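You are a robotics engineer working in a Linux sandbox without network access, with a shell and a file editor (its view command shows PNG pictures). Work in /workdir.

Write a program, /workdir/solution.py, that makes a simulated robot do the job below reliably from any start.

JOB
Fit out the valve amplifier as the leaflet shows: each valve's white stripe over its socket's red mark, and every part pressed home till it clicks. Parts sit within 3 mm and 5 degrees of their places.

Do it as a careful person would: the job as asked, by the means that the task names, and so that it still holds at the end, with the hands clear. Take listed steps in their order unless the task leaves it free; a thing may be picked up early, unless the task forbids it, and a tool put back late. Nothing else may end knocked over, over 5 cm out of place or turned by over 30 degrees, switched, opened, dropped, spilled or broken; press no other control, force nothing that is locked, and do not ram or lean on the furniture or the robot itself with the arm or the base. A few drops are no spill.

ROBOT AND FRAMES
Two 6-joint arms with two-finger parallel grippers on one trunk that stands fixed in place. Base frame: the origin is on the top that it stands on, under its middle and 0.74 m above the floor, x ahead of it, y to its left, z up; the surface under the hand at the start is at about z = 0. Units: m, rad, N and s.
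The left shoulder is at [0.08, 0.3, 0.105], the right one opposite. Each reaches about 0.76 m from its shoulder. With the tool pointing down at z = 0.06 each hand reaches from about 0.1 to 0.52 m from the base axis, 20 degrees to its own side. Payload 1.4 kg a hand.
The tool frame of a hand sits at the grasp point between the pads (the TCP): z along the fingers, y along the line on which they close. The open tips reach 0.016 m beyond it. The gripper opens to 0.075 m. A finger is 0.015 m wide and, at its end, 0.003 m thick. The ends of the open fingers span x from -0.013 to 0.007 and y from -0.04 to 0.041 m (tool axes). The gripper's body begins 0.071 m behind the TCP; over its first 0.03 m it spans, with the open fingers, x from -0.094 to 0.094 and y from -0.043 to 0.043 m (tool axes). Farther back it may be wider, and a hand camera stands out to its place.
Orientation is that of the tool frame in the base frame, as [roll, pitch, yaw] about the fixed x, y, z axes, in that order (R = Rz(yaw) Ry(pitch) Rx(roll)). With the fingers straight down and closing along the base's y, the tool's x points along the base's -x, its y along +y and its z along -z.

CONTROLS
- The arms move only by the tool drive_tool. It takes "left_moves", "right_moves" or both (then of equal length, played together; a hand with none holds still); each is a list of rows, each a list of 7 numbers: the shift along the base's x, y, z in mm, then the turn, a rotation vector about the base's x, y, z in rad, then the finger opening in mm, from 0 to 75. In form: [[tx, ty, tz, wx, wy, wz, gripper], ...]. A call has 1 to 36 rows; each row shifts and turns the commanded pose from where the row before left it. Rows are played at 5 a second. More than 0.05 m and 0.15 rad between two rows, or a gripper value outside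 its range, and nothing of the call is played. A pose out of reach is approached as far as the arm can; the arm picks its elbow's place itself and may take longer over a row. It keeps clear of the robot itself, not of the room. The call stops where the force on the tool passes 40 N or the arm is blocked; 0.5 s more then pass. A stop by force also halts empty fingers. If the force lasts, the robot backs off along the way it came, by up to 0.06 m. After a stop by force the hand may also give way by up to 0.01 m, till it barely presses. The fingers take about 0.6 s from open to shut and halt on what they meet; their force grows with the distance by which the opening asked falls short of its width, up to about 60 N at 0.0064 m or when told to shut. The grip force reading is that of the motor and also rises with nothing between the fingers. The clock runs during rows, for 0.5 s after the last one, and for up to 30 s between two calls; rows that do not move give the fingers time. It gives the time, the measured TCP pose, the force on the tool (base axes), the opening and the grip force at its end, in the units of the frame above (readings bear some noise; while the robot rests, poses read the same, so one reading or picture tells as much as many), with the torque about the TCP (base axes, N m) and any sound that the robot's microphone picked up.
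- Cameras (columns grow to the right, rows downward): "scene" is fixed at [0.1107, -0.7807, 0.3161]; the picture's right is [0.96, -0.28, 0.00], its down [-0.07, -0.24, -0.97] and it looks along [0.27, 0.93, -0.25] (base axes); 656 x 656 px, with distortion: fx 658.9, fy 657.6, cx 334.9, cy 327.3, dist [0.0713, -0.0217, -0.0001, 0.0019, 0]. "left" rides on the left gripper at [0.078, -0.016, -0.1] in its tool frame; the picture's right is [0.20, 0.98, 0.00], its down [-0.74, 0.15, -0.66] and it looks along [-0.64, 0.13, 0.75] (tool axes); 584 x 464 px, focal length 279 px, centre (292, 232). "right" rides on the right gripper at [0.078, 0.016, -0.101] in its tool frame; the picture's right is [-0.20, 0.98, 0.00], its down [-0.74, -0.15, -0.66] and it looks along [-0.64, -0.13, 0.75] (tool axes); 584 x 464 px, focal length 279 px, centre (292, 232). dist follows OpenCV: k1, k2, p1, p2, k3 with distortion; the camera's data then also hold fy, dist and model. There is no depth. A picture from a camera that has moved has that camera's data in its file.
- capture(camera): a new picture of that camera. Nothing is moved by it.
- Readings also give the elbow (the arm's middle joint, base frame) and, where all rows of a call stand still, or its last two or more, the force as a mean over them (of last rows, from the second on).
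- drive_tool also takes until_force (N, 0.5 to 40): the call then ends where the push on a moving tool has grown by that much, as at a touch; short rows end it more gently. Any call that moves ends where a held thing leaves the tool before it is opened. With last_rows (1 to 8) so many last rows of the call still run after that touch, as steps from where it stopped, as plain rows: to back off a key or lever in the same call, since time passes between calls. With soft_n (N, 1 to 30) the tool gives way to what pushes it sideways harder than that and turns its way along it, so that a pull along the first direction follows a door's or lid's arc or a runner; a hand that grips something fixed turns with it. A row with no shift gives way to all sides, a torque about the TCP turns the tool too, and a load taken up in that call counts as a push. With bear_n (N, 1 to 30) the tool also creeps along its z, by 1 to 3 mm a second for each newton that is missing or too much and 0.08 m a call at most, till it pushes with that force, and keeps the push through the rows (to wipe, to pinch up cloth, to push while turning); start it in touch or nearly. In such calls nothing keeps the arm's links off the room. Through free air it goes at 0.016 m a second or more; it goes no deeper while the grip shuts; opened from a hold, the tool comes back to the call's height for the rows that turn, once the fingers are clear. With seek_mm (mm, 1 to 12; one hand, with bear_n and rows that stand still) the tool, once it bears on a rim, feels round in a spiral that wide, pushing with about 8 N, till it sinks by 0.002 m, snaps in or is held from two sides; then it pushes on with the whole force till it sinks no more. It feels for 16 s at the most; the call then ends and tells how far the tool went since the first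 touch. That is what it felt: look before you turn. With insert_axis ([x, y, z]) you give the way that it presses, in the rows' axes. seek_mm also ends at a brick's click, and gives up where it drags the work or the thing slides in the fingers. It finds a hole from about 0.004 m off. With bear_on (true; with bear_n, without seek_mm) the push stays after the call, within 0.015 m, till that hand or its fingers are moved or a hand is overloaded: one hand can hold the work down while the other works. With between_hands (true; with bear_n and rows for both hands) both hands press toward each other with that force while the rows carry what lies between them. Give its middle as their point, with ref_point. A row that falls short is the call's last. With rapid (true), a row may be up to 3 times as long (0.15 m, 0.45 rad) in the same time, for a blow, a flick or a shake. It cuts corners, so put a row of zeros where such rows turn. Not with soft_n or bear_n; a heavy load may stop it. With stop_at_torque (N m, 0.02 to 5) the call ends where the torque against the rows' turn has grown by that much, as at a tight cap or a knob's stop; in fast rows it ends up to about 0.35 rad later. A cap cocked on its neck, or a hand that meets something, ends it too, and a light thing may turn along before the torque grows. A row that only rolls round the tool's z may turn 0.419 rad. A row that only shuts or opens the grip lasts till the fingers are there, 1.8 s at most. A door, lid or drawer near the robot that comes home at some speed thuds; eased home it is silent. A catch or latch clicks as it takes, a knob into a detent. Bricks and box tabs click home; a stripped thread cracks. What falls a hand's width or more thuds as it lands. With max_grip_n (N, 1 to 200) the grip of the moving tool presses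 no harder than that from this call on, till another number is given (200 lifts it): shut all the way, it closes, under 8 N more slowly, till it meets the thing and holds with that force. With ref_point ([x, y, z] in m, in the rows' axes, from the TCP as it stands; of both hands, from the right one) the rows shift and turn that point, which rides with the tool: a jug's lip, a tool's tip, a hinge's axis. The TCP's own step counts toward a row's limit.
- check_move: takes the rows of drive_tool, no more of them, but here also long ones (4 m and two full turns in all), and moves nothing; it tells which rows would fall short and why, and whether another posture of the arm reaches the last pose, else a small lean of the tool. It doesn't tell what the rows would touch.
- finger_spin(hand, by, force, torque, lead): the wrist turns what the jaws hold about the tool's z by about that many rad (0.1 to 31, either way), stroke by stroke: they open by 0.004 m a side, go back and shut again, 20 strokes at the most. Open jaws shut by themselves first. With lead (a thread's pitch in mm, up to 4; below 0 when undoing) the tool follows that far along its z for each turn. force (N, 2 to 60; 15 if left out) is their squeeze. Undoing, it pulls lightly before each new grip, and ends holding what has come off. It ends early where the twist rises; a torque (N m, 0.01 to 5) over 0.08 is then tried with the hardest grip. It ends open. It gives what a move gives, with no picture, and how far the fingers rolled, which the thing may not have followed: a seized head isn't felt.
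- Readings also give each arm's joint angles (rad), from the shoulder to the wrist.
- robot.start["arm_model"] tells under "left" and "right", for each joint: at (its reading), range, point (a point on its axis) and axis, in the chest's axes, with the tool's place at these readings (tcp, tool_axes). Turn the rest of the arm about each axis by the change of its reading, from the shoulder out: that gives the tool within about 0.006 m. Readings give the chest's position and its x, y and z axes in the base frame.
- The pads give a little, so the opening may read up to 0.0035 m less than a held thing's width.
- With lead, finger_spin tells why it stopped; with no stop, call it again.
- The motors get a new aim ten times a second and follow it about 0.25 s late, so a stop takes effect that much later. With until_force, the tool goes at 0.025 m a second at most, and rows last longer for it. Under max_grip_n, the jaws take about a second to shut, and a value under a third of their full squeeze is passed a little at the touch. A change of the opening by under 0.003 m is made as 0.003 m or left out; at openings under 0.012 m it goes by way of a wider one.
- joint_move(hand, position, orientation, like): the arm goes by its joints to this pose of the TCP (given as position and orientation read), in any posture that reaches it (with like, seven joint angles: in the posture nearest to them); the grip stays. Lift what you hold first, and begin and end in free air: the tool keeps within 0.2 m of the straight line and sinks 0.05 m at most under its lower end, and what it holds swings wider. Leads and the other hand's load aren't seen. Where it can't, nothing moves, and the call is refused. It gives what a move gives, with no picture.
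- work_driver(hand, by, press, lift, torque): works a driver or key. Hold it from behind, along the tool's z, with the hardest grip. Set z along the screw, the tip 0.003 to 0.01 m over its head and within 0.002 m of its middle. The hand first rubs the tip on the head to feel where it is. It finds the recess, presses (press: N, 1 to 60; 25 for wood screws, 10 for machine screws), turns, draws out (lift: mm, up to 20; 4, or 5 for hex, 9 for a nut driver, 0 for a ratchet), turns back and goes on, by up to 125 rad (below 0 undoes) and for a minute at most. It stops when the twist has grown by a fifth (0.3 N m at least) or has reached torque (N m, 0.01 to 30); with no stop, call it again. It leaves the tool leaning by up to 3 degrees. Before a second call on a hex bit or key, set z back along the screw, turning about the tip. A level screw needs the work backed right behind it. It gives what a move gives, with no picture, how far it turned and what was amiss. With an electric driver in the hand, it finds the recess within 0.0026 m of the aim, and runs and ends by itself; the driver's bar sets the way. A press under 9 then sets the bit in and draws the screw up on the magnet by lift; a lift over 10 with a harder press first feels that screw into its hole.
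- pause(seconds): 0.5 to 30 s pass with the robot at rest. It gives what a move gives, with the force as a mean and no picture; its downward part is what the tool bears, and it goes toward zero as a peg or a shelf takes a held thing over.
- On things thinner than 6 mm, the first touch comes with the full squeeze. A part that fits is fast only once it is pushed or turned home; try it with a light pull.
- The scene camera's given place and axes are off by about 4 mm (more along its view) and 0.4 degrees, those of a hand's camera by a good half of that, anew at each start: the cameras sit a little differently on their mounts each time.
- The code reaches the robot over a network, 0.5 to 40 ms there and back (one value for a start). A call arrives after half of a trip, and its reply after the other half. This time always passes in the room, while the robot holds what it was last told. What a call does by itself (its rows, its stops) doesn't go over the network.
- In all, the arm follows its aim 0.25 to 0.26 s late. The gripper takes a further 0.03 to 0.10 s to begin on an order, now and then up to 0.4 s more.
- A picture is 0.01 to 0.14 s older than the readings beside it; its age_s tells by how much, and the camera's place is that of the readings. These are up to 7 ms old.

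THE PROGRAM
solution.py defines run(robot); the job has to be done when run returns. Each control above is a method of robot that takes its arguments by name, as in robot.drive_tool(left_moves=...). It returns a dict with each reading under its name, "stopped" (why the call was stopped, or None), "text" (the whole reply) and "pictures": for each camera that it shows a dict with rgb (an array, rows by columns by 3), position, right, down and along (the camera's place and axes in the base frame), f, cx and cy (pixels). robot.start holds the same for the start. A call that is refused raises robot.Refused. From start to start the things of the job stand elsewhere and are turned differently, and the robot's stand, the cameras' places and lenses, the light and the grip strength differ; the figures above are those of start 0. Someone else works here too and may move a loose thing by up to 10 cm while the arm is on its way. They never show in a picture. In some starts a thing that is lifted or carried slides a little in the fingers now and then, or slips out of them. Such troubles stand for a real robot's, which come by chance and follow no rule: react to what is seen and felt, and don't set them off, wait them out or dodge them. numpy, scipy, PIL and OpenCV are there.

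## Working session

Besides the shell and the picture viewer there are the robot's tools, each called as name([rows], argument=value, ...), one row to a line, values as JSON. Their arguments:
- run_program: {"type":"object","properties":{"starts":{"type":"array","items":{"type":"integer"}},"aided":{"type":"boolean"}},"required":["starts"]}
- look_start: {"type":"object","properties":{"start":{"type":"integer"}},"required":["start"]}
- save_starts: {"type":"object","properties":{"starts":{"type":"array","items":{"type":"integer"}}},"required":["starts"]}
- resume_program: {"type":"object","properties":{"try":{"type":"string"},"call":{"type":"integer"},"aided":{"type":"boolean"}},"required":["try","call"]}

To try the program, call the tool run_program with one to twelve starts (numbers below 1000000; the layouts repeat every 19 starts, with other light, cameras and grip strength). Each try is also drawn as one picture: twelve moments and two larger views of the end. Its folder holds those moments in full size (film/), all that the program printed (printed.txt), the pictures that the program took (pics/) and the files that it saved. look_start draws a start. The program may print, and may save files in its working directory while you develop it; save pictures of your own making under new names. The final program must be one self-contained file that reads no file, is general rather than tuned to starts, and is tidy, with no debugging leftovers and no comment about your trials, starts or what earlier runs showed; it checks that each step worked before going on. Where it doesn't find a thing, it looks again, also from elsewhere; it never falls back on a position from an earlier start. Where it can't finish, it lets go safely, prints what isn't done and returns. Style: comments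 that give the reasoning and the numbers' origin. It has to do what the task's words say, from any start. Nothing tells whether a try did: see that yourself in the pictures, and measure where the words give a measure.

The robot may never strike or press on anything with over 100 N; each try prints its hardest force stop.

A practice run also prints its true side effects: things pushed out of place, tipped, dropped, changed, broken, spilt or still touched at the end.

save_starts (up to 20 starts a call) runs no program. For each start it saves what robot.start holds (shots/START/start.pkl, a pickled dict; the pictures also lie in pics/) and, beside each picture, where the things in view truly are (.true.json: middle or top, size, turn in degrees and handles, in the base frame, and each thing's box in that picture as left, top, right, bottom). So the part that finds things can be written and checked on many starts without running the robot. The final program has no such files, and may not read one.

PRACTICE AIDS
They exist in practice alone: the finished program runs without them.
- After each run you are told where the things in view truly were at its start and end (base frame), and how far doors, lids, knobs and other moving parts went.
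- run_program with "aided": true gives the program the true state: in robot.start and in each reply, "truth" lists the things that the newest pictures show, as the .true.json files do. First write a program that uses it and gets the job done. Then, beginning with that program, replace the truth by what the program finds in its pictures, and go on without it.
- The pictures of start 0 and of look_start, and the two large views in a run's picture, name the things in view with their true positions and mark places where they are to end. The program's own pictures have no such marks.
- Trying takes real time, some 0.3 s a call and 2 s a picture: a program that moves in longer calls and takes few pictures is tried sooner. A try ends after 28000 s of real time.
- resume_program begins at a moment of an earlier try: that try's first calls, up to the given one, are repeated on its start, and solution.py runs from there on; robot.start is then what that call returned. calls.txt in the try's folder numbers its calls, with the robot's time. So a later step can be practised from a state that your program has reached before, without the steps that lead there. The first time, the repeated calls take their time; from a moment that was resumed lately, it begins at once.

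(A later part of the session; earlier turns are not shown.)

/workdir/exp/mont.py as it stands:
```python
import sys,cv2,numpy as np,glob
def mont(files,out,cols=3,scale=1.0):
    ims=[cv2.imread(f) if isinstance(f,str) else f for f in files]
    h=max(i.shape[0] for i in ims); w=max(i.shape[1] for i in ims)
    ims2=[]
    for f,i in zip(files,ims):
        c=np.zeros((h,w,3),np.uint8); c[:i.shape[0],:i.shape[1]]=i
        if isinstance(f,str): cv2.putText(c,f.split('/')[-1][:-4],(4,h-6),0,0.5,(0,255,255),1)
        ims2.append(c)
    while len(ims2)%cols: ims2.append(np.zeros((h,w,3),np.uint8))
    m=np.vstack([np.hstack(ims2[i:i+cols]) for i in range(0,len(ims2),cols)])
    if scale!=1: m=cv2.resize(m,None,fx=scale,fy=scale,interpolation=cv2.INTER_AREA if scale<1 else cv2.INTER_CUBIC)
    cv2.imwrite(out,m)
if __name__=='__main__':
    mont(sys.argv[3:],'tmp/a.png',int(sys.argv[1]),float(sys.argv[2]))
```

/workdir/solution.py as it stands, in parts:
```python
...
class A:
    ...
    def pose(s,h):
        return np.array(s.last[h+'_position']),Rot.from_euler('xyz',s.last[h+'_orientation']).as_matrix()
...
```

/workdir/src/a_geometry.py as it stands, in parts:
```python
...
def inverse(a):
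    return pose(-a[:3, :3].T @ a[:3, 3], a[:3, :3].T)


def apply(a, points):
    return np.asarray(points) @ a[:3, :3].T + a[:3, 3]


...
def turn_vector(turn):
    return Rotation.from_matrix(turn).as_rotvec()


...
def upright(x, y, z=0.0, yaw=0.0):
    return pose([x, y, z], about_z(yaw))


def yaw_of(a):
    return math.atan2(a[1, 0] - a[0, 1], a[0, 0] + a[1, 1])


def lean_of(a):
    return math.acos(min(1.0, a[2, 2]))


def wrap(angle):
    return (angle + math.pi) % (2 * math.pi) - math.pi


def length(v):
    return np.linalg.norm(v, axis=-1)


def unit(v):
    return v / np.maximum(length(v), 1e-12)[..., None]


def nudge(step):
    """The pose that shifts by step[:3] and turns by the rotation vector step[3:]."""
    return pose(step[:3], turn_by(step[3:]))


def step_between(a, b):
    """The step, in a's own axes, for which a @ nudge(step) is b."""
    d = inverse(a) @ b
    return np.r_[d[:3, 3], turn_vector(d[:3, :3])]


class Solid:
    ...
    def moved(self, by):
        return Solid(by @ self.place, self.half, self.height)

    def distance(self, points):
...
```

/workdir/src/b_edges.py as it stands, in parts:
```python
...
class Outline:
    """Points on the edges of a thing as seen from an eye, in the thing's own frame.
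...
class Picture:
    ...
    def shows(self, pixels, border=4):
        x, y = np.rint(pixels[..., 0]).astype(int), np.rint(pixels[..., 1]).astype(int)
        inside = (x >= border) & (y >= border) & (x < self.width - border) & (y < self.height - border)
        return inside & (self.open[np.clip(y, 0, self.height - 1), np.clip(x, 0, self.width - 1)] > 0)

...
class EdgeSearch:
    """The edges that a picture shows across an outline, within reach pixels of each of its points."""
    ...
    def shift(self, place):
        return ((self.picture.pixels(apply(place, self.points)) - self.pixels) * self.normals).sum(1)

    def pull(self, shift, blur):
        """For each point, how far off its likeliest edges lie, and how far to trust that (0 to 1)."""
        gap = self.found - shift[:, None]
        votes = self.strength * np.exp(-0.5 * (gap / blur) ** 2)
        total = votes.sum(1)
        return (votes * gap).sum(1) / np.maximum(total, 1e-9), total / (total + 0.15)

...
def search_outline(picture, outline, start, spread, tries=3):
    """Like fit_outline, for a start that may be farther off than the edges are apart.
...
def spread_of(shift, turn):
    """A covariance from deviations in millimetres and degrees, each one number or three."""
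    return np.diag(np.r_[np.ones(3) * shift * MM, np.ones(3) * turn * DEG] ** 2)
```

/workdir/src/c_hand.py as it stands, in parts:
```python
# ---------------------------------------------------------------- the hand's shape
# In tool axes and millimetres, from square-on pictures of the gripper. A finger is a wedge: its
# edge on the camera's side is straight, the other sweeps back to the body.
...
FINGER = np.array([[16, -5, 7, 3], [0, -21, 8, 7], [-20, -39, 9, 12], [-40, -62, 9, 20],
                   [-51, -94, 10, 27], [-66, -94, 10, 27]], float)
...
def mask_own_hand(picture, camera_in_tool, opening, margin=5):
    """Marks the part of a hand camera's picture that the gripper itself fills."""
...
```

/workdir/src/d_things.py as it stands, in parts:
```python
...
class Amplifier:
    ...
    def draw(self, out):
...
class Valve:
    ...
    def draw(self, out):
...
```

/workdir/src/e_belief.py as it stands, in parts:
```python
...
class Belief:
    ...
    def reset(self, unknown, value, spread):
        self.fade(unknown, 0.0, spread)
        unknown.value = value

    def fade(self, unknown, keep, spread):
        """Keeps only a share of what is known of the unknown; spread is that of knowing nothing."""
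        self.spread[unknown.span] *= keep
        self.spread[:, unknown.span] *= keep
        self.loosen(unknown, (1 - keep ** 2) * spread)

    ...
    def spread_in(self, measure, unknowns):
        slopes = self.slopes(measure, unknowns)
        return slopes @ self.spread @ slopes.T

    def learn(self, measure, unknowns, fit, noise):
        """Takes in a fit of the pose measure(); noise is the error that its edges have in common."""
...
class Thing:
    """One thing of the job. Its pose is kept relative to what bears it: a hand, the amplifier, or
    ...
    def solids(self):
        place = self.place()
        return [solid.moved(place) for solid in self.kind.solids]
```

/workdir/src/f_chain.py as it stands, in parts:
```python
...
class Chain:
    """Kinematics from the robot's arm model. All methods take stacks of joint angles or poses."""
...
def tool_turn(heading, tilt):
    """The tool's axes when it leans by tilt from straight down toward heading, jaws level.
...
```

```bash
cd /workdir; cat >> src/c_hand.py <<'EOF'


def finger_balls(opening):
    """Rows of centre and radius of balls that fill both fingers."""
    rows, z = [], FINGER[0, 0] - 2
    while z > FINGER[-1, 0]:
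        low, high, thick = (np.interp(-z, -FINGER[:, 0], FINGER[:, i]) for i in (1, 2, 3))
        radius = max(thick / 2, 2.5)
        for x in np.linspace(low + 0.7 * radius, high - 0.7 * radius, 2 + int((high - low) / radius / 2.2)):
            rows += [[x, side * (opening / MM / 2 + thick / 2), z, radius] for side in (-1, 1)]
        z -= 1.4 * radius
    return MM * np.array(rows)


def palm_balls(camera):
    """The same for the gripper's body, its motor, and the camera on its stalk."""
    rows = [[x, y, -78, 16] for x in np.linspace(-82, -4, 5) for y in np.linspace(-35, 35, 4)]
    rows += [[-82, 0, -100, 16]] + [[-44, 0, z, 32] for z in (-110, -135, -160, -185)]
    eye = camera / MM + [7, 0, -6]
    rows += [[*eye, 18]] + [[*(eye + share * ([-14, 0, -120] - eye)), 8] for share in np.linspace(0.2, 1, 6)]
    return MM * np.array(rows)
EOF
cat > src/g_arm.py <<'EOF'


# ---------------------------------------------------------------- an arm

class Trouble(Exception):
    """A step did not work out; the text says what was seen or felt."""


# How far the joints' readings and the camera's mount are off at the outset, and what is left
# over when both are known. That rest changes with the posture.
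OFFSET_SPREAD = np.diag((np.array([1.0, 1.2, 1.0, 2.0, 1.5, 3.0]) * DEG) ** 2)
LENS_SPREAD = spread_of(2.2, 0.3)
WOBBLE_SPREAD = spread_of(0.8, 0.22)
WIDE_OPEN = 75 * MM


class Arm:
    def __init__(self, cell, side):
        self.cell, self.side, self.sign = cell, side, 1 if side == "left" else -1
        self.chain = Chain(cell.state, side)
        self.base = self.chain.points[0] * [1, 1, 0]
        mount = inverse(self.read()) @ Picture(cell.state["pictures"][side]).read
        self.offsets = cell.belief.add(np.zeros(6), OFFSET_SPREAD)
        self.wobble = cell.belief.add(np.eye(4), WOBBLE_SPREAD)
        self.lens = cell.belief.add(mount, LENS_SPREAD)
        self.palm = palm_balls(mount[:3, 3])
        self.order, self.load = self.opening(), None

    def reading(self, name):
        return np.array(self.cell.state[f"{self.side}_{name}"])

    def opening(self):
        return float(self.reading("gripper_width"))

    def read(self):
        return pose(self.reading("position"), Rotation.from_euler("xyz", self.reading("orientation")).as_matrix())

    def joints(self):
        """The true joint angles, as far as they are known."""
        return self.reading("joint angles")[self.chain.real] + self.offsets.value

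    def correction(self, joints):
        """Takes the tool's pose as read to its true one, in this posture."""
        true, read = self.chain.tool(np.array([joints, joints - self.offsets.value]))
        return true @ inverse(read)

    def place(self):
        return self.correction(self.joints()) @ self.read() @ self.wobble.value

    def camera(self):
        return self.place() @ self.lens.value

    def unknowns(self):
        return [self.offsets, self.wobble]

    def solve(self, goals, seeds=None):
        """Joint angles for true tool poses, and the angle left to a joint's end (-1: not met)."""
        joints, met = self.chain.solve(goals, seeds)
        return joints, np.where(met, self.chain.slack(joints - self.offsets.value), -1.0)

    def balls(self, joints, opening):
        """Centres and radii of balls that fill the arm: fingers first, then palm, then links."""
        links = self.chain.links(joints)
        tool = links[..., 5, :, :] @ self.chain.rest_tool
        hand = np.vstack([finger_balls(opening), self.palm])
        centres = [hand[:, :3] @ np.swapaxes(tool[..., :3, :3], -1, -2) + tool[..., None, :3, 3]]
        at = (links[..., :3, :3] @ self.chain.points[..., None])[..., 0] + links[..., :3, 3]
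        axis = links[..., 4, :3, :3] @ self.chain.axes[4]
        # The wrist's two motors, the forearm, and the outer part of the upper arm.
        wrist = [at[..., 4, :] + 0.035 * axis, at[..., 4, :], (at[..., 3, :] + at[..., 4, :]) / 2]
        bones = [at[..., a, :] + share * (at[..., b, :] - at[..., a, :])
                 for a, b in ((3, 2), (2, 1)) for share in np.linspace(0, 0.85, 6)]
        centres.append(np.stack(wrist + bones, -2))
        return np.concatenate(centres, -2), np.r_[hand[:, 3], np.full(len(wrist), 0.036), np.full(len(bones), 0.045)]

    def drive(self, rows, **options):
        """Plays rows of shift (m) and turn. Returns why the arm stopped early, if it did."""
        before = self.joints()
        rows = [[*(row[:3] / MM), *row[3:], self.order / MM] for row in np.array(rows, float)]
        for first in range(0, len(rows), 36):
            moves = {f"{self.side}_moves": [[float(x) for x in row] for row in rows[first:first + 36]]}
            state = self.cell.take(self.cell.robot.drive_tool(**moves, **options))
            stop = state["stopped"] or next((key for key in state if "out of reach" in key), None)
            if stop:
                break
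        keep = 0.97 * math.exp(-length(self.joints() - before))
        self.cell.belief.fade(self.wobble, keep, WOBBLE_SPREAD)
        self.wobble.value = nudge(keep * step_between(np.eye(4), self.wobble.value))
        return stop

    def rows_through(self, stations):
        """The rows that take the tool from where it reads through these poses, as read."""
        stations = [self.read(), *stations]
        return [np.r_[b[:3, 3] - a[:3, 3], turn_vector(b[:3, :3] @ a[:3, :3].T)] for a, b in zip(stations, stations[1:])]

    def rows_to(self, goal, pace):
        """Rows for a straight way to a true pose, with at most pace metres to a row."""
        joints = self.solve(goal, self.joints())[0][0]
        way = self.rows_through([inverse(self.correction(joints)) @ goal @ inverse(self.wobble.value)])[0]
        count = max(1, math.ceil(max(length(way[:3]), 0.3 * length(way[3:])) / pace))
        return [way / count] * count

    def go(self, goal, pace=15 * MM, **options):
        return self.drive(self.rows_to(goal, pace) + [np.zeros(6)], **options)

    def follow(self, corners, pace=35 * MM):
        """Goes by the joints through these postures, slowly at the two ends."""
        corners = np.array([self.joints(), *corners])
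        path = np.vstack([np.linspace(a, b, 60) for a, b in zip(corners, corners[1:])])
        tools = self.chain.tool(path - self.offsets.value)
        turns = length(turn_vector(tools[1:, :3, :3] @ tools[:-1, :3, :3].transpose(0, 2, 1)))
        way = np.r_[0, np.cumsum(np.maximum(length(np.diff(tools[:, :3, 3], axis=0)), 0.3 * turns) + 1e-9)]
        speeds = np.r_[0.4, 0.8, np.ones(int(way[-1] / pace)), 0.8, 0.4]
        marks = way[-1] * np.cumsum(speeds) / speeds.sum()
        path = np.array([np.interp(marks, way, angles) for angles in path.T]).T
        return self.drive(self.rows_through(self.chain.tool(path - self.offsets.value)) + [np.zeros(6)])

    def fingers(self, opening, **options):
        self.order = opening
        return self.drive(np.zeros((2, 6)), **options)
EOF
cat > src/h_cell.py <<'EOF'


# ---------------------------------------------------------------- the work cell

# The error that all edges of one fit have in common, from what the outlines leave out.
FIT_NOISE = spread_of(0.25, 0.1)


class Cell:
    def __init__(self, robot):
        self.robot, self.state = robot, robot.start
        self.belief, self.things = Belief(), []
        self.arms = [Arm(self, "left"), Arm(self, "right")]

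    def take(self, state):
        self.state = state
        return state

    def other(self, arm):
        return self.arms[1 - self.arms.index(arm)]

    def add(self, kind, place, spread):
        self.things.append(Thing(self.belief, kind, place, spread))
        return self.things[-1]

    def look(self, arm):
        picture = Picture(self.robot.capture(camera=arm.side)["pictures"][arm.side])
        picture.arm = arm
        mask_own_hand(picture, arm.lens.value, arm.opening())
        return picture

    def outline(self, kind, place, besides=None):
        """Gives the table of a kind's edges that the other things leave in view."""
        back = inverse(place)
        screens = kind.cores + [solid.moved(back) for thing in self.things if thing is not besides
                                for solid in thing.solids()]

        def table(eye):
            out = Outline(eye)
            kind.draw(out)
            return out.table(screens)
        return table

    def measure(self, picture, thing, least=0.45, doubt=None):
        """Fits a thing near where it is expected, and learns from it if enough of it shows."""
        arm = picture.arm
        unknowns = list(dict.fromkeys(arm.unknowns() + [arm.lens] + thing.unknowns()))

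        def seen():
            return inverse(arm.camera()) @ thing.place()
        spread = 2 * self.belief.spread_in(seen, unknowns) + spread_of(1.0, 0.5)
        fit = search_outline(picture, self.outline(thing.kind, thing.place(), thing), seen(), spread)
        fit.surprise = step_between(seen(), fit.place)
        fit.good = fit.share >= least and fit.found >= 25
        if fit.good:
            self.belief.learn(seen, unknowns, fit, FIT_NOISE)
        return fit
EOF
cat > src/i_plan.py <<'EOF'


# ---------------------------------------------------------------- free ways

def solid_balls(solid):
    """Balls that stand for a carried cylinder: along its axis, and small ones round its two rims."""
    radius, small = solid.half[0], 3 * MM
    ring = (radius - small) * np.array([[math.cos(a), math.sin(a)] for a in np.arange(8) * 45 * DEG])
    rows = [[x, y, z, small] for x, y in ring for z in (small, solid.height - small)]
    rows += [[0, 0, z, radius] for z in np.arange(radius, solid.height - radius, radius / 2)]
    rows = np.array(rows)
    return np.c_[apply(solid.place, rows[:, :3]), rows[:, 3]]


class Room:
    """What an arm has to keep clear of, as things stand now."""

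    # Clutter that is not part of the job goes unseen. Away from the places where it works, the
    # hand therefore keeps above the height of the job's own things.
    CLUTTER = 0.15

    def __init__(self, cell, arm, opening=None, besides=(), work=()):
        self.arm, self.opening = arm, arm.opening() if opening is None else opening
        self.solids = [solid for thing in cell.things if thing is not arm.load and thing not in besides
                       for solid in thing.solids()]
        self.work = np.reshape(work, (-1, 3))
        other = cell.other(arm)
        centres, radii = other.balls(other.joints(), other.opening())
        big = radii > 10 * MM
        self.neighbour = centres[big], radii[big]
        self.load = np.zeros((0, 4))
        if arm.load:
            self.load = np.vstack([solid_balls(solid.moved(arm.load.own.value)) for solid in arm.load.kind.solids])

    def gap(self, joints):
        """The least clearance in each posture."""
        centres, radii = self.arm.balls(joints, self.opening)
        tool = self.arm.chain.tool(joints)
        load = self.load[:, :3] @ np.swapaxes(tool[:, :3, :3], 1, 2) + tool[:, None, :3, 3]
        centres, radii = np.concatenate([load, centres], 1), np.r_[self.load[:, 3], radii]
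        gaps = centres[..., 2].copy()
        if len(self.work):
            away = length(centres[..., None, :2] - self.work[:, :2]).min(-1)
            gaps[:, :-6] -= np.clip(away[:, :-6] - 0.15, 0, self.CLUTTER)
        for solid in self.solids:
            reach = solid.place[2, 3] + solid.height + 0.09
            low = centres[..., 2] < reach
            gaps[low] = np.minimum(gaps[low], solid.distance(centres[low]))
        big = radii > 10 * MM
        apart = length(centres[:, big, None] - self.neighbour[0]) - radii[big, None] - self.neighbour[1]
        # The robot itself refuses to bring its arms nearer than about this.
        return np.minimum((gaps - radii).min(1), apart.min((1, 2)) - 0.04)

    def free(self, a, b, margin):
        path = np.linspace(a, b, 2 + int(np.abs(b - a).max() / 0.04))
        return bool(self.gap(path).min() >= margin)

    def route(self, start, goal, margin):
        """Postures that lead from start to goal with the margin kept, or None.

        The straight way by the joints is tried first, then ways by one or two high postures.
        """
        margin = min(margin, self.gap(np.array([start, goal])).min() - 1 * MM)
        if self.free(start, goal, margin):
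            return [goal]
        random = np.random.default_rng(0)
        middles = start + random.uniform(0, 1, (400, 1)) * (goal - start)
        middles += random.normal(size=(400, 6)) * [0.3, 0.4, 0.4, 0.4, 0.25, 0.3] * random.uniform(0.2, 1.5, (400, 1))
        middles = middles[self.arm.chain.slack(middles - self.arm.offsets.value) > 0.08]
        middles = middles[self.gap(middles) > margin + 10 * MM]
        middles = middles[np.argsort(length(middles - start) + length(middles - goal))]
        firsts, lasts = [], []
        for middle in middles[:80]:
            first, last = self.free(start, middle, margin), self.free(middle, goal, margin)
            if first and last:
                return [middle, goal]
            firsts += [middle] * first
            lasts += [middle] * last
        for first in firsts[:8]:
            for last in lasts[:8]:
                if self.free(first, last, margin):
                    return [first, last, goal]
        return None
EOF
cat > exp/build.py <<'EOF'
import glob,sys
src=''.join(open(f).read() for f in sorted(glob.glob('/workdir/src/[a-z]_*.py')))
for f in sys.argv[1:]: src+='\n\n'+open(f).read()
open('/workdir/solution.py','w').write(src)
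compile(src,'solution.py','exec')
EOF
cat > exp/dev.py <<'EOF'
import pickle, time as _time
np.set_printoptions(precision=1,suppress=True,linewidth=200)
_LOG=open('log.txt','w')
def say(*a): print(*a,file=_LOG,flush=True)
def overlay(picture,items,S=2,gamma=0.7):
    im=cv2.resize(((picture.rgb[...,::-1]/255)**gamma*255).astype(np.uint8),None,fx=S,fy=S,interpolation=cv2.INTER_CUBIC)
    for table,place in items:
        s=EdgeSearch(picture,table,place,3)
        if not len(s.points): continue
        gap,tr=s.pull(s.shift(place),0.8)
        for p,t in zip(s.pixels,tr):
            cv2.circle(im,tuple(np.rint(((p+0.5)*S-0.5)*8).astype(int)),8,(0,255,0) if t>0.6 else (0,0,255),-1,cv2.LINE_AA,3)
    return np.ascontiguousarray(im[::-1,::-1])
U6=np.array([1e3]*3+[57.3]*3)
class Spy:
    def __init__(s,robot): s.r=robot; s.start=robot.start; s.n=0; s.truth=robot.start.get('truth'); s.pics=[]; s.last=robot.start
    def __getattr__(s,name):
        def call(**k):
            r=getattr(s.r,name)(**k); s.n+=1
            if r.get('truth'): s.truth=r['truth']
            if name=='capture': s.pics.append((s.n,k['camera'],r,s.last))
            else:
                s.last=r
                h='left' if 'left_moves' in k or k.get('hand')=='left' else 'right'
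                extra={a:b for a,b in r.items() if not a.startswith(('left_','right_','chest')) and a not in('text','time','truth','pictures') and b}
                say('  #%d'%s.n,name[:5],h[0],len(k.get(h+'_moves',[])),{a:b for a,b in k.items() if 'moves' not in a},'p',np.array(r[h+'_position'])*1e3,'F',r[h+'_wrist_force'],'w %.1f'%(r[h+'_gripper_width']*1e3),'g',r[h+'_finger_force'],extra or '')
            return r
        return call
    def save(s): pickle.dump(s.pics,open('log.pkl','wb'))
NAMES={'amplifier':'valve amplifier','large valve':'large valve','small valve':'small valve','guard':'valve guard','shield can':'shield can','brass knob':'balance knob','silver knob':'volume knob'}
def true_place(t,kind):
    z=t['foot_top_z'][0]+(0.014 if isinstance(kind,Valve) else 0)
    return upright(*t['centre'][:2],z,t['yaw']*DEG)
def truth_of(cell,thing):
    c=[t for t in cell.robot.truth or [] if t['name']==NAMES[thing.kind.name]]
    if not c: return None
    t=min(c,key=lambda t: length(np.array(t['centre'][:2])-thing.place()[:2,3]))
    return t
def fmt(P): return '%s yaw %.1f lean %.1f'%(P[:3,3]*1e3,yaw_of(P)/DEG,lean_of(P)/DEG)
def see(cell,arm,things,tag='',least=0.45):
    p=cell.look(arm); items=[]
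    for t in things:
        f=cell.measure(p,t,least); tr=truth_of(cell,t)
        say('see',tag,'#%d'%cell.robot.n,arm.side,t.kind.name,'share %.2f found %.0f'%(f.share,f.found),'surprise',f.surprise*U6,'->',fmt(t.place()),'| true',tr and (tr['centre'],tr['foot_top_z'],tr['yaw'],tr['tilt']))
        items.append((cell.outline(t.kind,t.place(),t)(inverse(f.place)[:3,3]),f.place))
    cv2.imwrite('ov_%03d.jpg'%cell.robot.n,overlay(p,items))
    return p
def from_truth(cell):
    out={}
    for kind in (AMPLIFIER,LARGE_VALVE,SMALL_VALVE,GUARD,CAN,BRASS_KNOB,SILVER_KNOB):
        out[kind]=[cell.add(kind,true_place(t,kind),spread_of(np.array([0.4,0.4,0.4]),np.array([0.2,0.2,1 if kind is not GUARD else 3]))) for t in sorted(cell.robot.truth,key=lambda t:t['centre'][0]) if t['name']==NAMES[kind.name]]
    return out
def travel(cell,arm,goal,margin=0.015,besides=()):
    q,slack=arm.solve(goal)
    assert slack[0]>0,('unreachable',goal,slack)
    room=Room(cell,arm,besides=besides,work=[arm.place()[:3,3],goal[:3,3]])
    r=room.route(arm.joints(),q[0],margin)
    assert r is not None,'no route'
    say('travel',len(r),'gap %.0f'%(room.gap(q)[0]*1e3))
    return arm.follow(r)
def rise(cell):
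    for arm in cell.arms:
        p=arm.place(); az=yaw_of(p@np.diag([-1,1,-1,1]))
        arm.go(pose(p[:3,3]*[1,1,0]+[0,0,0.24],tool_turn(az,32*DEG)))
def park(cell,arm):
    travel(cell,arm,pose([0.26,0.40*arm.sign,0.27],tool_turn(25*DEG*arm.sign,30*DEG)))
def view_of(cell,arm,target,dist,heading,tilt,up=0.4):
    R=tool_turn(heading,tilt); m=arm.lens.value
    d=unit(R@m[:3,:3]@[0,-up,1])
    return pose(np.array(target)-d*dist-R@m[:3,3],R)
def bearing(arm,p): return math.atan2(p[1]-arm.base[1],p[0]-arm.base[0])
EOF
cat > exp/e1.py <<'EOF'
def run(robot):
    robot=Spy(robot); cell=Cell(robot); L,R=cell.arms
    try:
        T=from_truth(cell); amp=T[AMPLIFIER][0]; v=T[LARGE_VALVE][0]
        rise(cell); park(cell,R)
        c=amp.place()[:3,3]+[0,0,0.06]; b=bearing(L,c)
        for dh,tilt,dist in ((0,15,0.24),(30,25,0.22),(-30,25,0.22)):
            travel(cell,L,view_of(cell,L,c,dist,b+dh*DEG,tilt*DEG)); see(cell,L,[amp])
        say('offsets',L.offsets.value/DEG,'lens',L.lens.value[:3,3]*1e3)
        seat=amp.place()@upright(-0.068,-0.004,0.0635)
        turn=wrap(yaw_of(seat)-yaw_of(v.place()))
        az=(bearing(L,v.place()[:3,3])+bearing(L,seat[:3,3])-turn)/2
        G=pose(apply(v.place(),[0,0,0.06]),tool_turn(az,30*DEG))
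        travel(cell,L,upright(0,0,0.065)@G); see(cell,L,[v]+T[SMALL_VALVE])
        G=pose(apply(v.place(),[0,0,0.06]),tool_turn(az,30*DEG))
        L.go(upright(0,0,0.01)@G); see(cell,L,[v])
        L.go(G); say('miss',step_between(L.place(),G)*U6); see(cell,L,[v])
        L.fingers(0,max_grip_n=20); see(cell,L,[v],'shut')
        v.bearer=L; L.load=v
        cell.belief.reset(v.own,inverse(L.place())@v.own.value,spread_of(1.5,2))
        say('in hand',v.own.value[:3,3]*1e3,v.own.value[:3,2]*57.3)
        L.go(upright(0,0,0.035)@L.place()); see(cell,L,[v],'lifted')
        say('in hand',v.own.value[:3,3]*1e3,v.own.value[:3,2]*57.3)
        def goal(h): return amp.place()@upright(-0.068,-0.004,0.0635+h)@inverse(v.own.value)
        travel(cell,L,goal(0.05)); see(cell,L,[amp,v],'hover')
        for h in (0.03,0.02,0.017):
            L.go(goal(h)); see(cell,L,[amp,v],'h%g'%h); say('miss',step_between(L.place(),goal(h))*U6, 'rel',fmt(inverse(amp.place())@v.place()))
        for i in range(12):
            stop=L.drive([[0,0,-0.002,0,0,0],np.zeros(6),np.zeros(6)]); say('rel',fmt(inverse(amp.place())@v.place()))
            if i%3==2: see(cell,L,[amp,v],'down')
            if stop: break
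        say(cell.state['text'])
        L.drive(np.zeros((8,6)),bear_n=25,insert_axis=[0,0,-1]); say(cell.state['text'])
        see(cell,L,[amp,v],'pressed')
        L.fingers(0.06); L.go(upright(0,0,0.06)@L.place()); robot.capture(camera='left')
    finally:
        robot.save()
EOF
python3 exp/build.py exp/dev.py exp/e1.py
```

```text
(no output)
```

run_program(starts=[7], aided=true)

```text
start 7: the program ran to its end; ended at 57 s after 48 calls; force stops 1, the hardest at 40 N; side effects: none; picture: runs/008_start7/film.png
truly, at the start (base frame, m): valve amplifier middle [0.32, 0.173, 0.048], turned -102.0 degrees; large valve middle [0.467, 0.398, 0.059], turned -90.0 degrees; large valve middle [0.397, 0.398, 0.059], turned -90.0 degrees; small valve middle [0.327, 0.398, 0.044], turned -90.0 degrees; shield can middle [0.325, -0.145, 0.047], turned -90.0 degrees; valve guard middle [0.48, -0.145, 0.062], turned -90.0 degrees; valve guard middle [0.4, -0.145, 0.062], turned -90.0 degrees; volume knob middle [0.129, -0.158, 0.01], turned 112.0 degrees; balance knob middle [0.252, 0.399, 0.014], turned -90.0 degrees; teal t-shirt middle [0.369, -0.432, 0.05], its own corners (two of the hem, then the upper outer ends) [[0.326, -0.53, 0.006], [0.345, -0.498, 0.005], [0.409, -0.528, 0.035], [0.394, -0.528, 0.008]], the middle of its top edge [0.391, -0.373, 0.083], 12% lying open; washing basket middle [0.375, -0.428, 0.035], turned 180.0 degrees; guard tray middle [0.37, -0.145, 0.007], turned -90.0 degrees; valve tray middle [0.362, 0.398, 0.01], turned -90.0 degrees
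truly, at the end (base frame, m): valve amplifier middle [0.32, 0.173, 0.048], turned -102.0 degrees; large valve middle [0.467, 0.398, 0.059], turned -90.0 degrees; large valve middle [0.363, 0.234, 0.107], turned -102.0 degrees; small valve middle [0.327, 0.398, 0.044], turned -90.0 degrees; shield can middle [0.325, -0.145, 0.047], turned -90.0 degrees; valve guard middle [0.48, -0.145, 0.062], turned -90.0 degrees; valve guard middle [0.4, -0.145, 0.062], turned -90.0 degrees; volume knob middle [0.129, -0.158, 0.01], turned 112.0 degrees; balance knob middle [0.252, 0.399, 0.014], turned -90.0 degrees; valve tray middle [0.362, 0.398, 0.01], turned -90.0 degrees; teal t-shirt middle [0.369, -0.432, 0.05], its own corners (two of the hem, then the upper outer ends) [[0.326, -0.53, 0.006], [0.345, -0.498, 0.005], [0.409, -0.528, 0.035], [0.394, -0.528, 0.008]], the middle of its top edge [0.391, -0.373, 0.083], 12% lying open; amplifier leaflet middle [0.626, 0.178, 0.133], turned -90.0 degrees; washing basket middle [0.375, -0.428, 0.035], turned 180.0 degrees; guard tray middle [0.37, -0.145, 0.007], turned -90.0 degrees
```

```bash
cd /workdir; cut -c1-330 runs/008_start7/log.txt
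```

```text
  #1 drive l 13 {} p [222.8 613.4 213.2] F [0.1, -0.1, -1.3] w 74.9 g 0.0 {'left hand out of reach, approached as far as the arm can': 'row 11 (row 11: joint 4 at its end (1 is at the shoulder); short by 0.012 m and 0.052 rad)', "left joints allow a turn about the tool's z of": [0.873, -0.175]}
  #2 drive r 14 {} p [ 395.4 -295.8  238.4] F [0.8, 0.1, 0.7] w 74.9 g 0.2 {"right joints allow a turn about the tool's z of": [2.094, -2.094]}
travel 1 gap 98
  #3 drive r 10 {} p [ 262.1 -401.9  270.2] F [0.5, 0.5, -1.2] w 74.9 g 0.0 {"right joints allow a turn about the tool's z of": [2.269, -2.269]}
travel 1 gap 89
  #4 drive l 18 {} p [291.4 189.8 185.2] F [1.3, -0.3, 1.0] w 74.9 g 0.0 {"left joints allow a turn about the tool's z of": [2.094, -2.094]}
see  #5 left amplifier share 0.81 found 550 surprise [-0.1  8.7  0.   0.9  0.6 -2. ] -> [320. 173.   0.] yaw -102.1 lean 0.0 | true ([0.32, 0.173, 0.048], [0.0, 0.096], -102.0, 0)
travel 1 gap 76
  #6 drive l 9 {} p [285.8 168.8 158.9] F [1.5, 0.2, 0.6] w 74.9 g 0.1 {"left joints allow a turn about the tool's z of": [2.793, -1.396]}
see  #7 left amplifier share 0.80 found 539 surprise [-0.8  0.3  1.2  0.1 -0.3 -0. ] -> [320. 173.  -0.] yaw -102.5 lean 0.0 | true ([0.32, 0.173, 0.048], [0.0, 0.096], -102.0, 0)
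travel 1 gap 60
  #8 drive l 14 {} p [303.8 203.3 159.9] F [0.2, -1.1, -0.3] w 74.9 g 0.0 {"left joints allow a turn about the tool's z of": [1.396, -2.967]}
see  #9 left amplifier share 0.77 found 499 surprise [ 0.3 -0.1 -0.2 -0.1 -0.   0.2] -> [320. 173.  -0.] yaw -102.5 lean 0.0 | true ([0.32, 0.173, 0.048], [0.0, 0.096], -102.0, 0)
offsets [-0.5 -0.1  0.1  0.8 -0.5  1.1] lens [  80.2  -16.8 -102.2]
travel 1 gap 25
  #10 drive l 14 {} p [400.3 396.1 146.4] F [-3.5, -0.4, -2.0] w 74.9 g 0.1 {"left joints allow a turn about the tool's z of": [1.92, -2.269]}
see  #11 left large valve share 0.64 found 103 surprise [-4.1 -0.9  0.1  0.2  0.6 -0.5] -> [396.9 398.3  19. ] yaw -90.0 lean 0.1 | true ([0.397, 0.398, 0.059], [0.005, 0.112], -90.0, 0)
see  #11 left small valve share 0.00 found 0 surprise [0. 0. 0. 0. 0. 0.] -> [327. 398.  19.] yaw -90.0 lean 0.0 | true ([0.327, 0.398, 0.044], [0.005, 0.083], -90.0, 0)
  #12 drive l 5 {} p [402.4 402.7  92. ] F [0.0, 0.3, 0.3] w 74.9 g 0.0 {"left joints allow a turn about the tool's z of": [1.92, -2.269]}
see  #13 left large valve share 0.69 found 110 surprise [-0.5 -0.4  0.9  0.4  0.4  0.4] -> [396.9 398.3  19. ] yaw -89.7 lean 0.2 | true ([0.397, 0.398, 0.059], [0.005, 0.112], -90.0, 0)
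  #14 drive l 2 {} p [399.  403.4  80.6] F [1.0, -0.1, 1.4] w 74.9 g 0.0 {"left joints allow a turn about the tool's z of": [1.92, -2.269]}
miss [ 0.1 -1.3  0.   0.2 -0.   0.3]
see  #15 left large valve share 0.64 found 98 surprise [-0.4 -0.2  0.6  0.2  0.4  0.4] -> [396.9 398.3  19.1] yaw -89.6 lean 0.2 | true ([0.397, 0.398, 0.059], [0.005, 0.112], -90.0, 0)
  #16 drive l 2 {'max_grip_n': 20} p [397.7 403.4  78.5] F [-0.6, 1.1, 0.1] w 35.5 g 16.0 {"left joints allow a turn about the tool's z of": [1.92, -2.269]}
see shut #17 left large valve share 0.70 found 92 surprise [ 0.  -0.3  1.3  0.9 -2.3  0.3] -> [396.9 398.3  19.1] yaw -89.7 lean 0.2 | true ([0.397, 0.4, 0.059], [0.005, 0.114], -90.0, 3)
in hand [26.8 -1.4 50.1] [-27.8   0.6 -50.1]
  #18 drive l 4 {} p [397.2 402.9 108.6] F [0.5, 0.7, -0.9] w 35.5 g 15.7 {"left joints allow a turn about the tool's z of": [1.92, -2.269]}
see lifted #19 left large valve share 0.71 found 100 surprise [ 0.2 -0.2  1.1  1.8 -1.6  0.3] -> [395.6 397.7  50.5] yaw -89.3 lean 2.1 | true ([0.396, 0.4, 0.089], [0.035, 0.144], -90.0, 3)
in hand [26.7 -1.5 49.6] [-26.5   2.4 -50.8]
travel 1 gap 34
  #20 drive l 10 {} p [334.  242.3 172.8] F [1.3, 1.4, -2.0] w 35.5 g 15.7 {"left joints allow a turn about the tool's z of": [2.269, -2.094]}
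see hover #21 left amplifier share 0.82 found 316 surprise [ 0.6  1.  -0.8 -0.1  0.1 -0. ] -> [319.9 172.6  -0.2] yaw -102.3 lean 0.2 | true ([0.32, 0.173, 0.048], [0.0, 0.096], -102.0, 0)
see hover #21 left large valve share 0.59 found 83 surprise [ 0.3 -0.1  0.2  0.2 -0.1 -0.6] -> [329.5 242.  116. ] yaw -102.7 lean 0.2 | true ([0.331, 0.243, 0.153], [0.099, 0.207], -103.0, 2)
  #22 drive l 3 {} p [334.5 238.7 151.6] F [1.1, 0.3, -0.2] w 35.5 g 15.9 {"left joints allow a turn about the tool's z of": [2.269, -1.92]}
see h0.03 #23 left amplifier share 0.83 found 336 surprise [ 0.1  0.3 -0.1  0.1  0.1  0.1] -> [319.9 172.6  -0.2] yaw -102.3 lean 0.2 | true ([0.32, 0.173, 0.048], [0.0, 0.096], -102.0, 0)
see h0.03 #23 left large valve share 0.59 found 83 surprise [ 0.2  0.2 -0.   0.1 -0.2 -0.7] -> [330.2 238.3  94.9] yaw -102.7 lean 0.1 | true ([0.332, 0.24, 0.132], [0.078, 0.186], -103.0, 2)
miss [ 0.2  1.   1.5 -0.4  0.3 -0.3] rel [-66.8  -4.1  94.9] yaw -0.4 lean 0.3
  #24 drive l 2 {} p [334.9 239.8 141. ] F [2.5, -1.3, 1.5] w 35.5 g 16.1 {"left joints allow a turn about the tool's z of": [2.269, -1.92]}
see h0.02 #25 left amplifier share 0.80 found 304 surprise [ 0.1 -0.2 -0.3  0.  -0.1  0. ] -> [319.9 172.6  -0.2] yaw -102.2 lean 0.2 | true ([0.32, 0.173, 0.048], [0.0, 0.096], -102.0, 0)
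see h0.02 #25 left large valve share 0.62 found 87 surprise [ 0.2  0.1  0.3  0.5 -0.  -0.5] -> [330.5 239.6  84.7] yaw -102.4 lean 0.3 | true ([0.332, 0.241, 0.122], [0.067, 0.176], -102.0, 2)
miss [ 0.4  0.   1.1  0.   0.2 -0.2] rel [-68.   -4.   84.6] yaw -0.1 lean 0.2
  #26 drive l 2 {} p [335.7 240.2 137.1] F [0.6, -0.5, 0.5] w 35.5 g 15.9 {"left joints allow a turn about the tool's z of": [2.269, -1.92]}
see h0.017 #27 left amplifier share 0.80 found 306 surprise [-0.8  0.2  0.2  0.   0.   0.1] -> [319.9 172.6  -0.2] yaw -102.2 lean 0.2 | true ([0.32, 0.173, 0.048], [0.0, 0.096], -102.0, 0)
see h0.017 #27 left large valve share 0.61 found 86 surprise [ 0.2 -0.2  0.3  0.3  0.1 -0.3] -> [331.2 239.6  80.7] yaw -102.4 lean 0.5 | true ([0.333, 0.24, 0.118], [0.063, 0.172], -102.0, 2)
miss [ 0.4  0.1 -0.   0.1  0.4 -0.2] rel [-68.2  -3.3  80.7] yaw -0.2 lean 0.4
  #28 drive l 3 {} p [336.4 240.1 135.4] F [-0.8, -0.6, 0.0] w 35.5 g 16.3 {"left joints allow a turn about the tool's z of": [2.269, -1.92]}
rel [-68.2  -2.4  78.9] yaw -0.2 lean 0.5
  #29 drive l 3 {} p [335.9 240.3 133. ] F [-0.6, -1.5, -0.5] w 35.5 g 15.8 {"left joints allow a turn about the tool's z of": [2.269, -1.92]}
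rel [-68.2  -3.2  76.5] yaw -0.2 lean 0.3
  #30 drive l 3 {} p [336.1 240.  132.6] F [0.8, -0.3, 2.2] w 35.5 g 16.1 {"left joints allow a turn about the tool's z of": [2.269, -1.92]}
rel [-68.   -2.5  76.1] yaw -0.3 lean 0.6
see down #31 left amplifier share 0.79 found 301 surprise [-0.2  0.4  0.2  0.1 -0.   0. ] -> [319.9 172.6  -0.2] yaw -102.2 lean 0.2 | true ([0.32, 0.173, 0.048], [0.0, 0.096], -102.0, 0)
see down #31 left large valve share 0.62 found 87 surprise [ 0.1 -0.5  0.4  0.1  0.2 -0.2] -> [331.7 239.2  76.1] yaw -102.6 lean 0.6 | true ([0.333, 0.24, 0.113], [0.059, 0.167], -102.0, 2)
  #32 drive l 3 {} p [336.8 239.4 132.2] F [1.3, 0.0, 2.8] w 35.5 g 16.0 {"left joints allow a turn about the tool's z of": [2.269, -1.92]}
rel [-67.5  -1.8  75.7] yaw -0.3 lean 0.8
  #33 drive l 3 {} p [339.  239.1 131.6] F [-0.5, -1.9, 3.6] w 35.5 g 17.3 {"left joints allow a turn about the tool's z of": [2.269, -1.92]}
rel [-67.5   1.1  75. ] yaw -0.3 lean 1.5
  #34 drive l 3 {} p [339.1 238.8 131.5] F [-0.2, -0.1, 3.0] w 35.5 g 17.8 {"left joints allow a turn about the tool's z of": [2.269, -1.92]}
rel [-67.3   1.4  74.9] yaw -0.4 lean 1.6
see down #35 left amplifier share 0.77 found 290 surprise [ 0.5 -0.4 -0.2 -0.  -0.1 -0. ] -> [319.9 172.6  -0.2] yaw -102.2 lean 0.2 | true ([0.32, 0.173, 0.048], [0.0, 0.096], -102.0, 0)
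see down #35 left large valve share 0.55 found 78 surprise [ 0.2 -3.6  1.3 -1.5  0.3 -0.8] -> [335.5 238.1  75.3] yaw -102.9 lean 1.3 | true ([0.336, 0.24, 0.112], [0.057, 0.167], -102.0, 5)
  #36 drive l 3 {} p [340.3 238.8 131.2] F [-0.2, -0.2, 4.1] w 35.5 g 17.8 {"left joints allow a turn about the tool's z of": [2.269, -1.92]}
rel [-67.8   2.6  75. ] yaw -0.5 lean 1.7
  #37 drive l 3 {} p [342.4 238.  131.1] F [-0.2, -0.3, 4.3] w 35.5 g 17.8 {"left joints allow a turn about the tool's z of": [2.269, -1.92]}
rel [-67.4   5.4  74.8] yaw -0.6 lean 2.2
  #38 drive l 3 {} p [343.9 237.6 130.9] F [0.0, 0.3, 4.8] w 35.5 g 17.5 {"left joints allow a turn about the tool's z of": [2.269, -1.92]}
rel [-67.4   7.3  74.6] yaw -0.6 lean 2.6
see down #39 left amplifier share 0.75 found 272 surprise [ 0.2 -0.  -0.3 -0.1 -0.  -0. ] -> [319.9 172.6  -0.2] yaw -102.3 lean 0.2 | true ([0.32, 0.173, 0.048], [0.0, 0.096], -102.0, 0)
see down #39 left large valve share 0.35 found 50 surprise [-2.2 -2.2  0.9 -0.5  1.9 -0.3] -> [341.5 236.7  74.8] yaw -102.9 lean 2.5 | true ([0.339, 0.239, 0.112], [0.056, 0.168], -102.0, 9)
  #40 drive l 3 {} p [345.9 237.1 130.8] F [0.6, -0.3, 6.0] w 35.5 g 17.4 {"left joints allow a turn about the tool's z of": [2.269, -1.92]}
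rel [-67.4  10.3  74.7] yaw -0.5 lean 3.6
  #41 drive l 3 {} p [348.1 236.8 130.3] F [0.3, 0.1, 5.8] w 35.5 g 17.4 {"left joints allow a turn about the tool's z of": [2.269, -1.92]}
rel [-67.6  13.   74.2] yaw -0.4 lean 4.0
  #42 drive l 3 {} p [350.1 236.2 130. ] F [0.9, 0.7, 6.7] w 35.5 g 16.5 {"left joints allow a turn about the tool's z of": [2.269, -1.92]}
rel [-67.4  15.7  73.9] yaw -0.4 lean 4.7
see down #43 left amplifier share 0.72 found 252 surprise [ 0.4 -0.6 -0.1 -0.1 -0.2 -0. ] -> [319.8 172.6  -0.2] yaw -102.3 lean 0.2 | true ([0.32, 0.173, 0.048], [0.0, 0.096], -102.0, 0)
see down #43 left large valve share 0.20 found 29 surprise [-3.9 -1.   0.8 -0.3  0.6 -0.9] -> [350.1 234.9  74. ] yaw -102.7 lean 4.6 | true ([0.344, 0.238, 0.112], [0.055, 0.168], -103.0, 15)
time: 51.5
left_position: [0.3501, 0.2362, 0.13]
left_orientation: [3.077, 0.571, 3.019]
left_wrist_force: [0.9, 0.7, 6.7]
left_mean force: [0.23, -0.44, 6.86]
left_moment: [0.01, 0.13, 0.04]
left_gripper_width: 0.0355
left_finger_force: 16.5
left_joint angles: [0.279, -0.248, 0.0, 2.079, 0.756, 1.719, 0.133]
left_elbow: [0.0169, 0.3118, 0.3609]
right_position: [0.2616, -0.4018, 0.2707]
right_orientation: [-3.131, 0.529, 2.705]
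right_wrist_force: [0.6, -1.0, -0.1]
right_mean force: [0.53, -0.35, 0.66]
right_moment: [-0.02, 0.0, 0.0]
right_gripper_width: 0.0749
right_finger_force: 0.0
right_joint angles: [-0.466, -0.321, 0.0, 1.52, 1.415, 1.567, -0.024]
right_elbow: [0.0031, -0.2722, 0.3552]
left joints allow a turn about the tool's z of: [2.269, -1.92]
chest position: [0.0, -0.0001, 0.1051]
chest axes: [[1.0, 0.0, 0.0001], [0.0, 1.0, 0.0], [-0.0001, 0.0, 1.0]]
  #44 drive l 8 {'bear_n': 25, 'insert_axis': [0, 0, -1]} p [374.7 231.5 115.6] F [-3.8, 0.2, 15.8] w 35.1 g 16.2 {"left joints allow a turn about the tool's z of": [2.269, -1.92]}
time: 54.5
left_position: [0.3747, 0.2315, 0.1156]
left_orientation: [3.092, 0.708, 3.037]
left_wrist_force: [-3.8, 0.2, 15.8]
left_mean force: [-1.23, 0.1, 13.11]
left_moment: [0.04, 0.05, 0.04]
left_gripper_width: 0.0351
left_finger_force: 16.2
left_joint angles: [0.279, -0.262, 0.0, 2.203, 0.506, 1.733, 0.134]
left_elbow: [0.0139, 0.313, 0.3602]
right_position: [0.2616, -0.4018, 0.2707]
right_orientation: [-3.131, 0.529, 2.705]
right_wrist_force: [0.8, 0.6, -0.4]
right_mean force: [0.48, 0.04, 0.41]
right_moment: [0.0, -0.03, 0.0]
right_gripper_width: 0.0749
right_finger_force: 0.0
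right_joint angles: [-0.466, -0.321, 0.0, 1.52, 1.415, 1.567, -0.024]
right_elbow: [0.0031, -0.271, 0.355]
left joints allow a turn about the tool's z of: [2.269, -1.92]
chest position: [0.0, -0.0001, 0.1051]
chest axes: [[1.0, 0.0, 0.0002], [0.0, 1.0, 0.0001], [-0.0002, -0.0001, 1.0]]
see pressed #45 left amplifier share 0.58 found 156 surprise [ 1.6 -2.3 -2.9 -0.7 -0.3 -0. ] -> [319.8 172.5  -0.4] yaw -102.5 lean 0.2 | true ([0.32, 0.173, 0.048], [0.0, 0.096], -102.0, 0)
see pressed #45 left large valve share 0.12 found 13 surprise [-1.8 -0.3 -0.8  0.1 -0.3  0. ] -> [384.3 229.2  62.7] yaw -102.4 lean 12.8 | true ([0.363, 0.235, 0.107], [0.053, 0.161], -102.0, 37)
  #46 drive l 2 {} p [378.4 232.  118.8] F [-0.9, 1.9, -1.0] w 56.9 g 0.1 {'stopped': 'stopped in row 1 (left hand): the force on the tool passed its limit at 40 N (the readings are from after the stop); the commanded pose is now the measured one', "left joints allow a turn about the tool's z of": [2.269, -1.92], 'stops so far':
  #47 drive l 5 {} p [372.7 233.2 171.5] F [-0.1, 0.5, 2.0] w 60.1 g 0.1 {"left joints allow a turn about the tool's z of": [2.269, -1.92], 'stops so far': '1, the hardest at 40 N'}
```

```bash
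cd /workdir; python3 - <<'EOF'
import sys; sys.path.insert(0,'exp')
from mont import mont
import cv2
ims=[cv2.imread(f'runs/008_start7/ov_{n:03d}.jpg')[330:928,250:950] for n in (15,19,27,31,39,45)]
mont(ims,'tmp/a.png',3,0.85)
EOF
```

```text
(no output)
```

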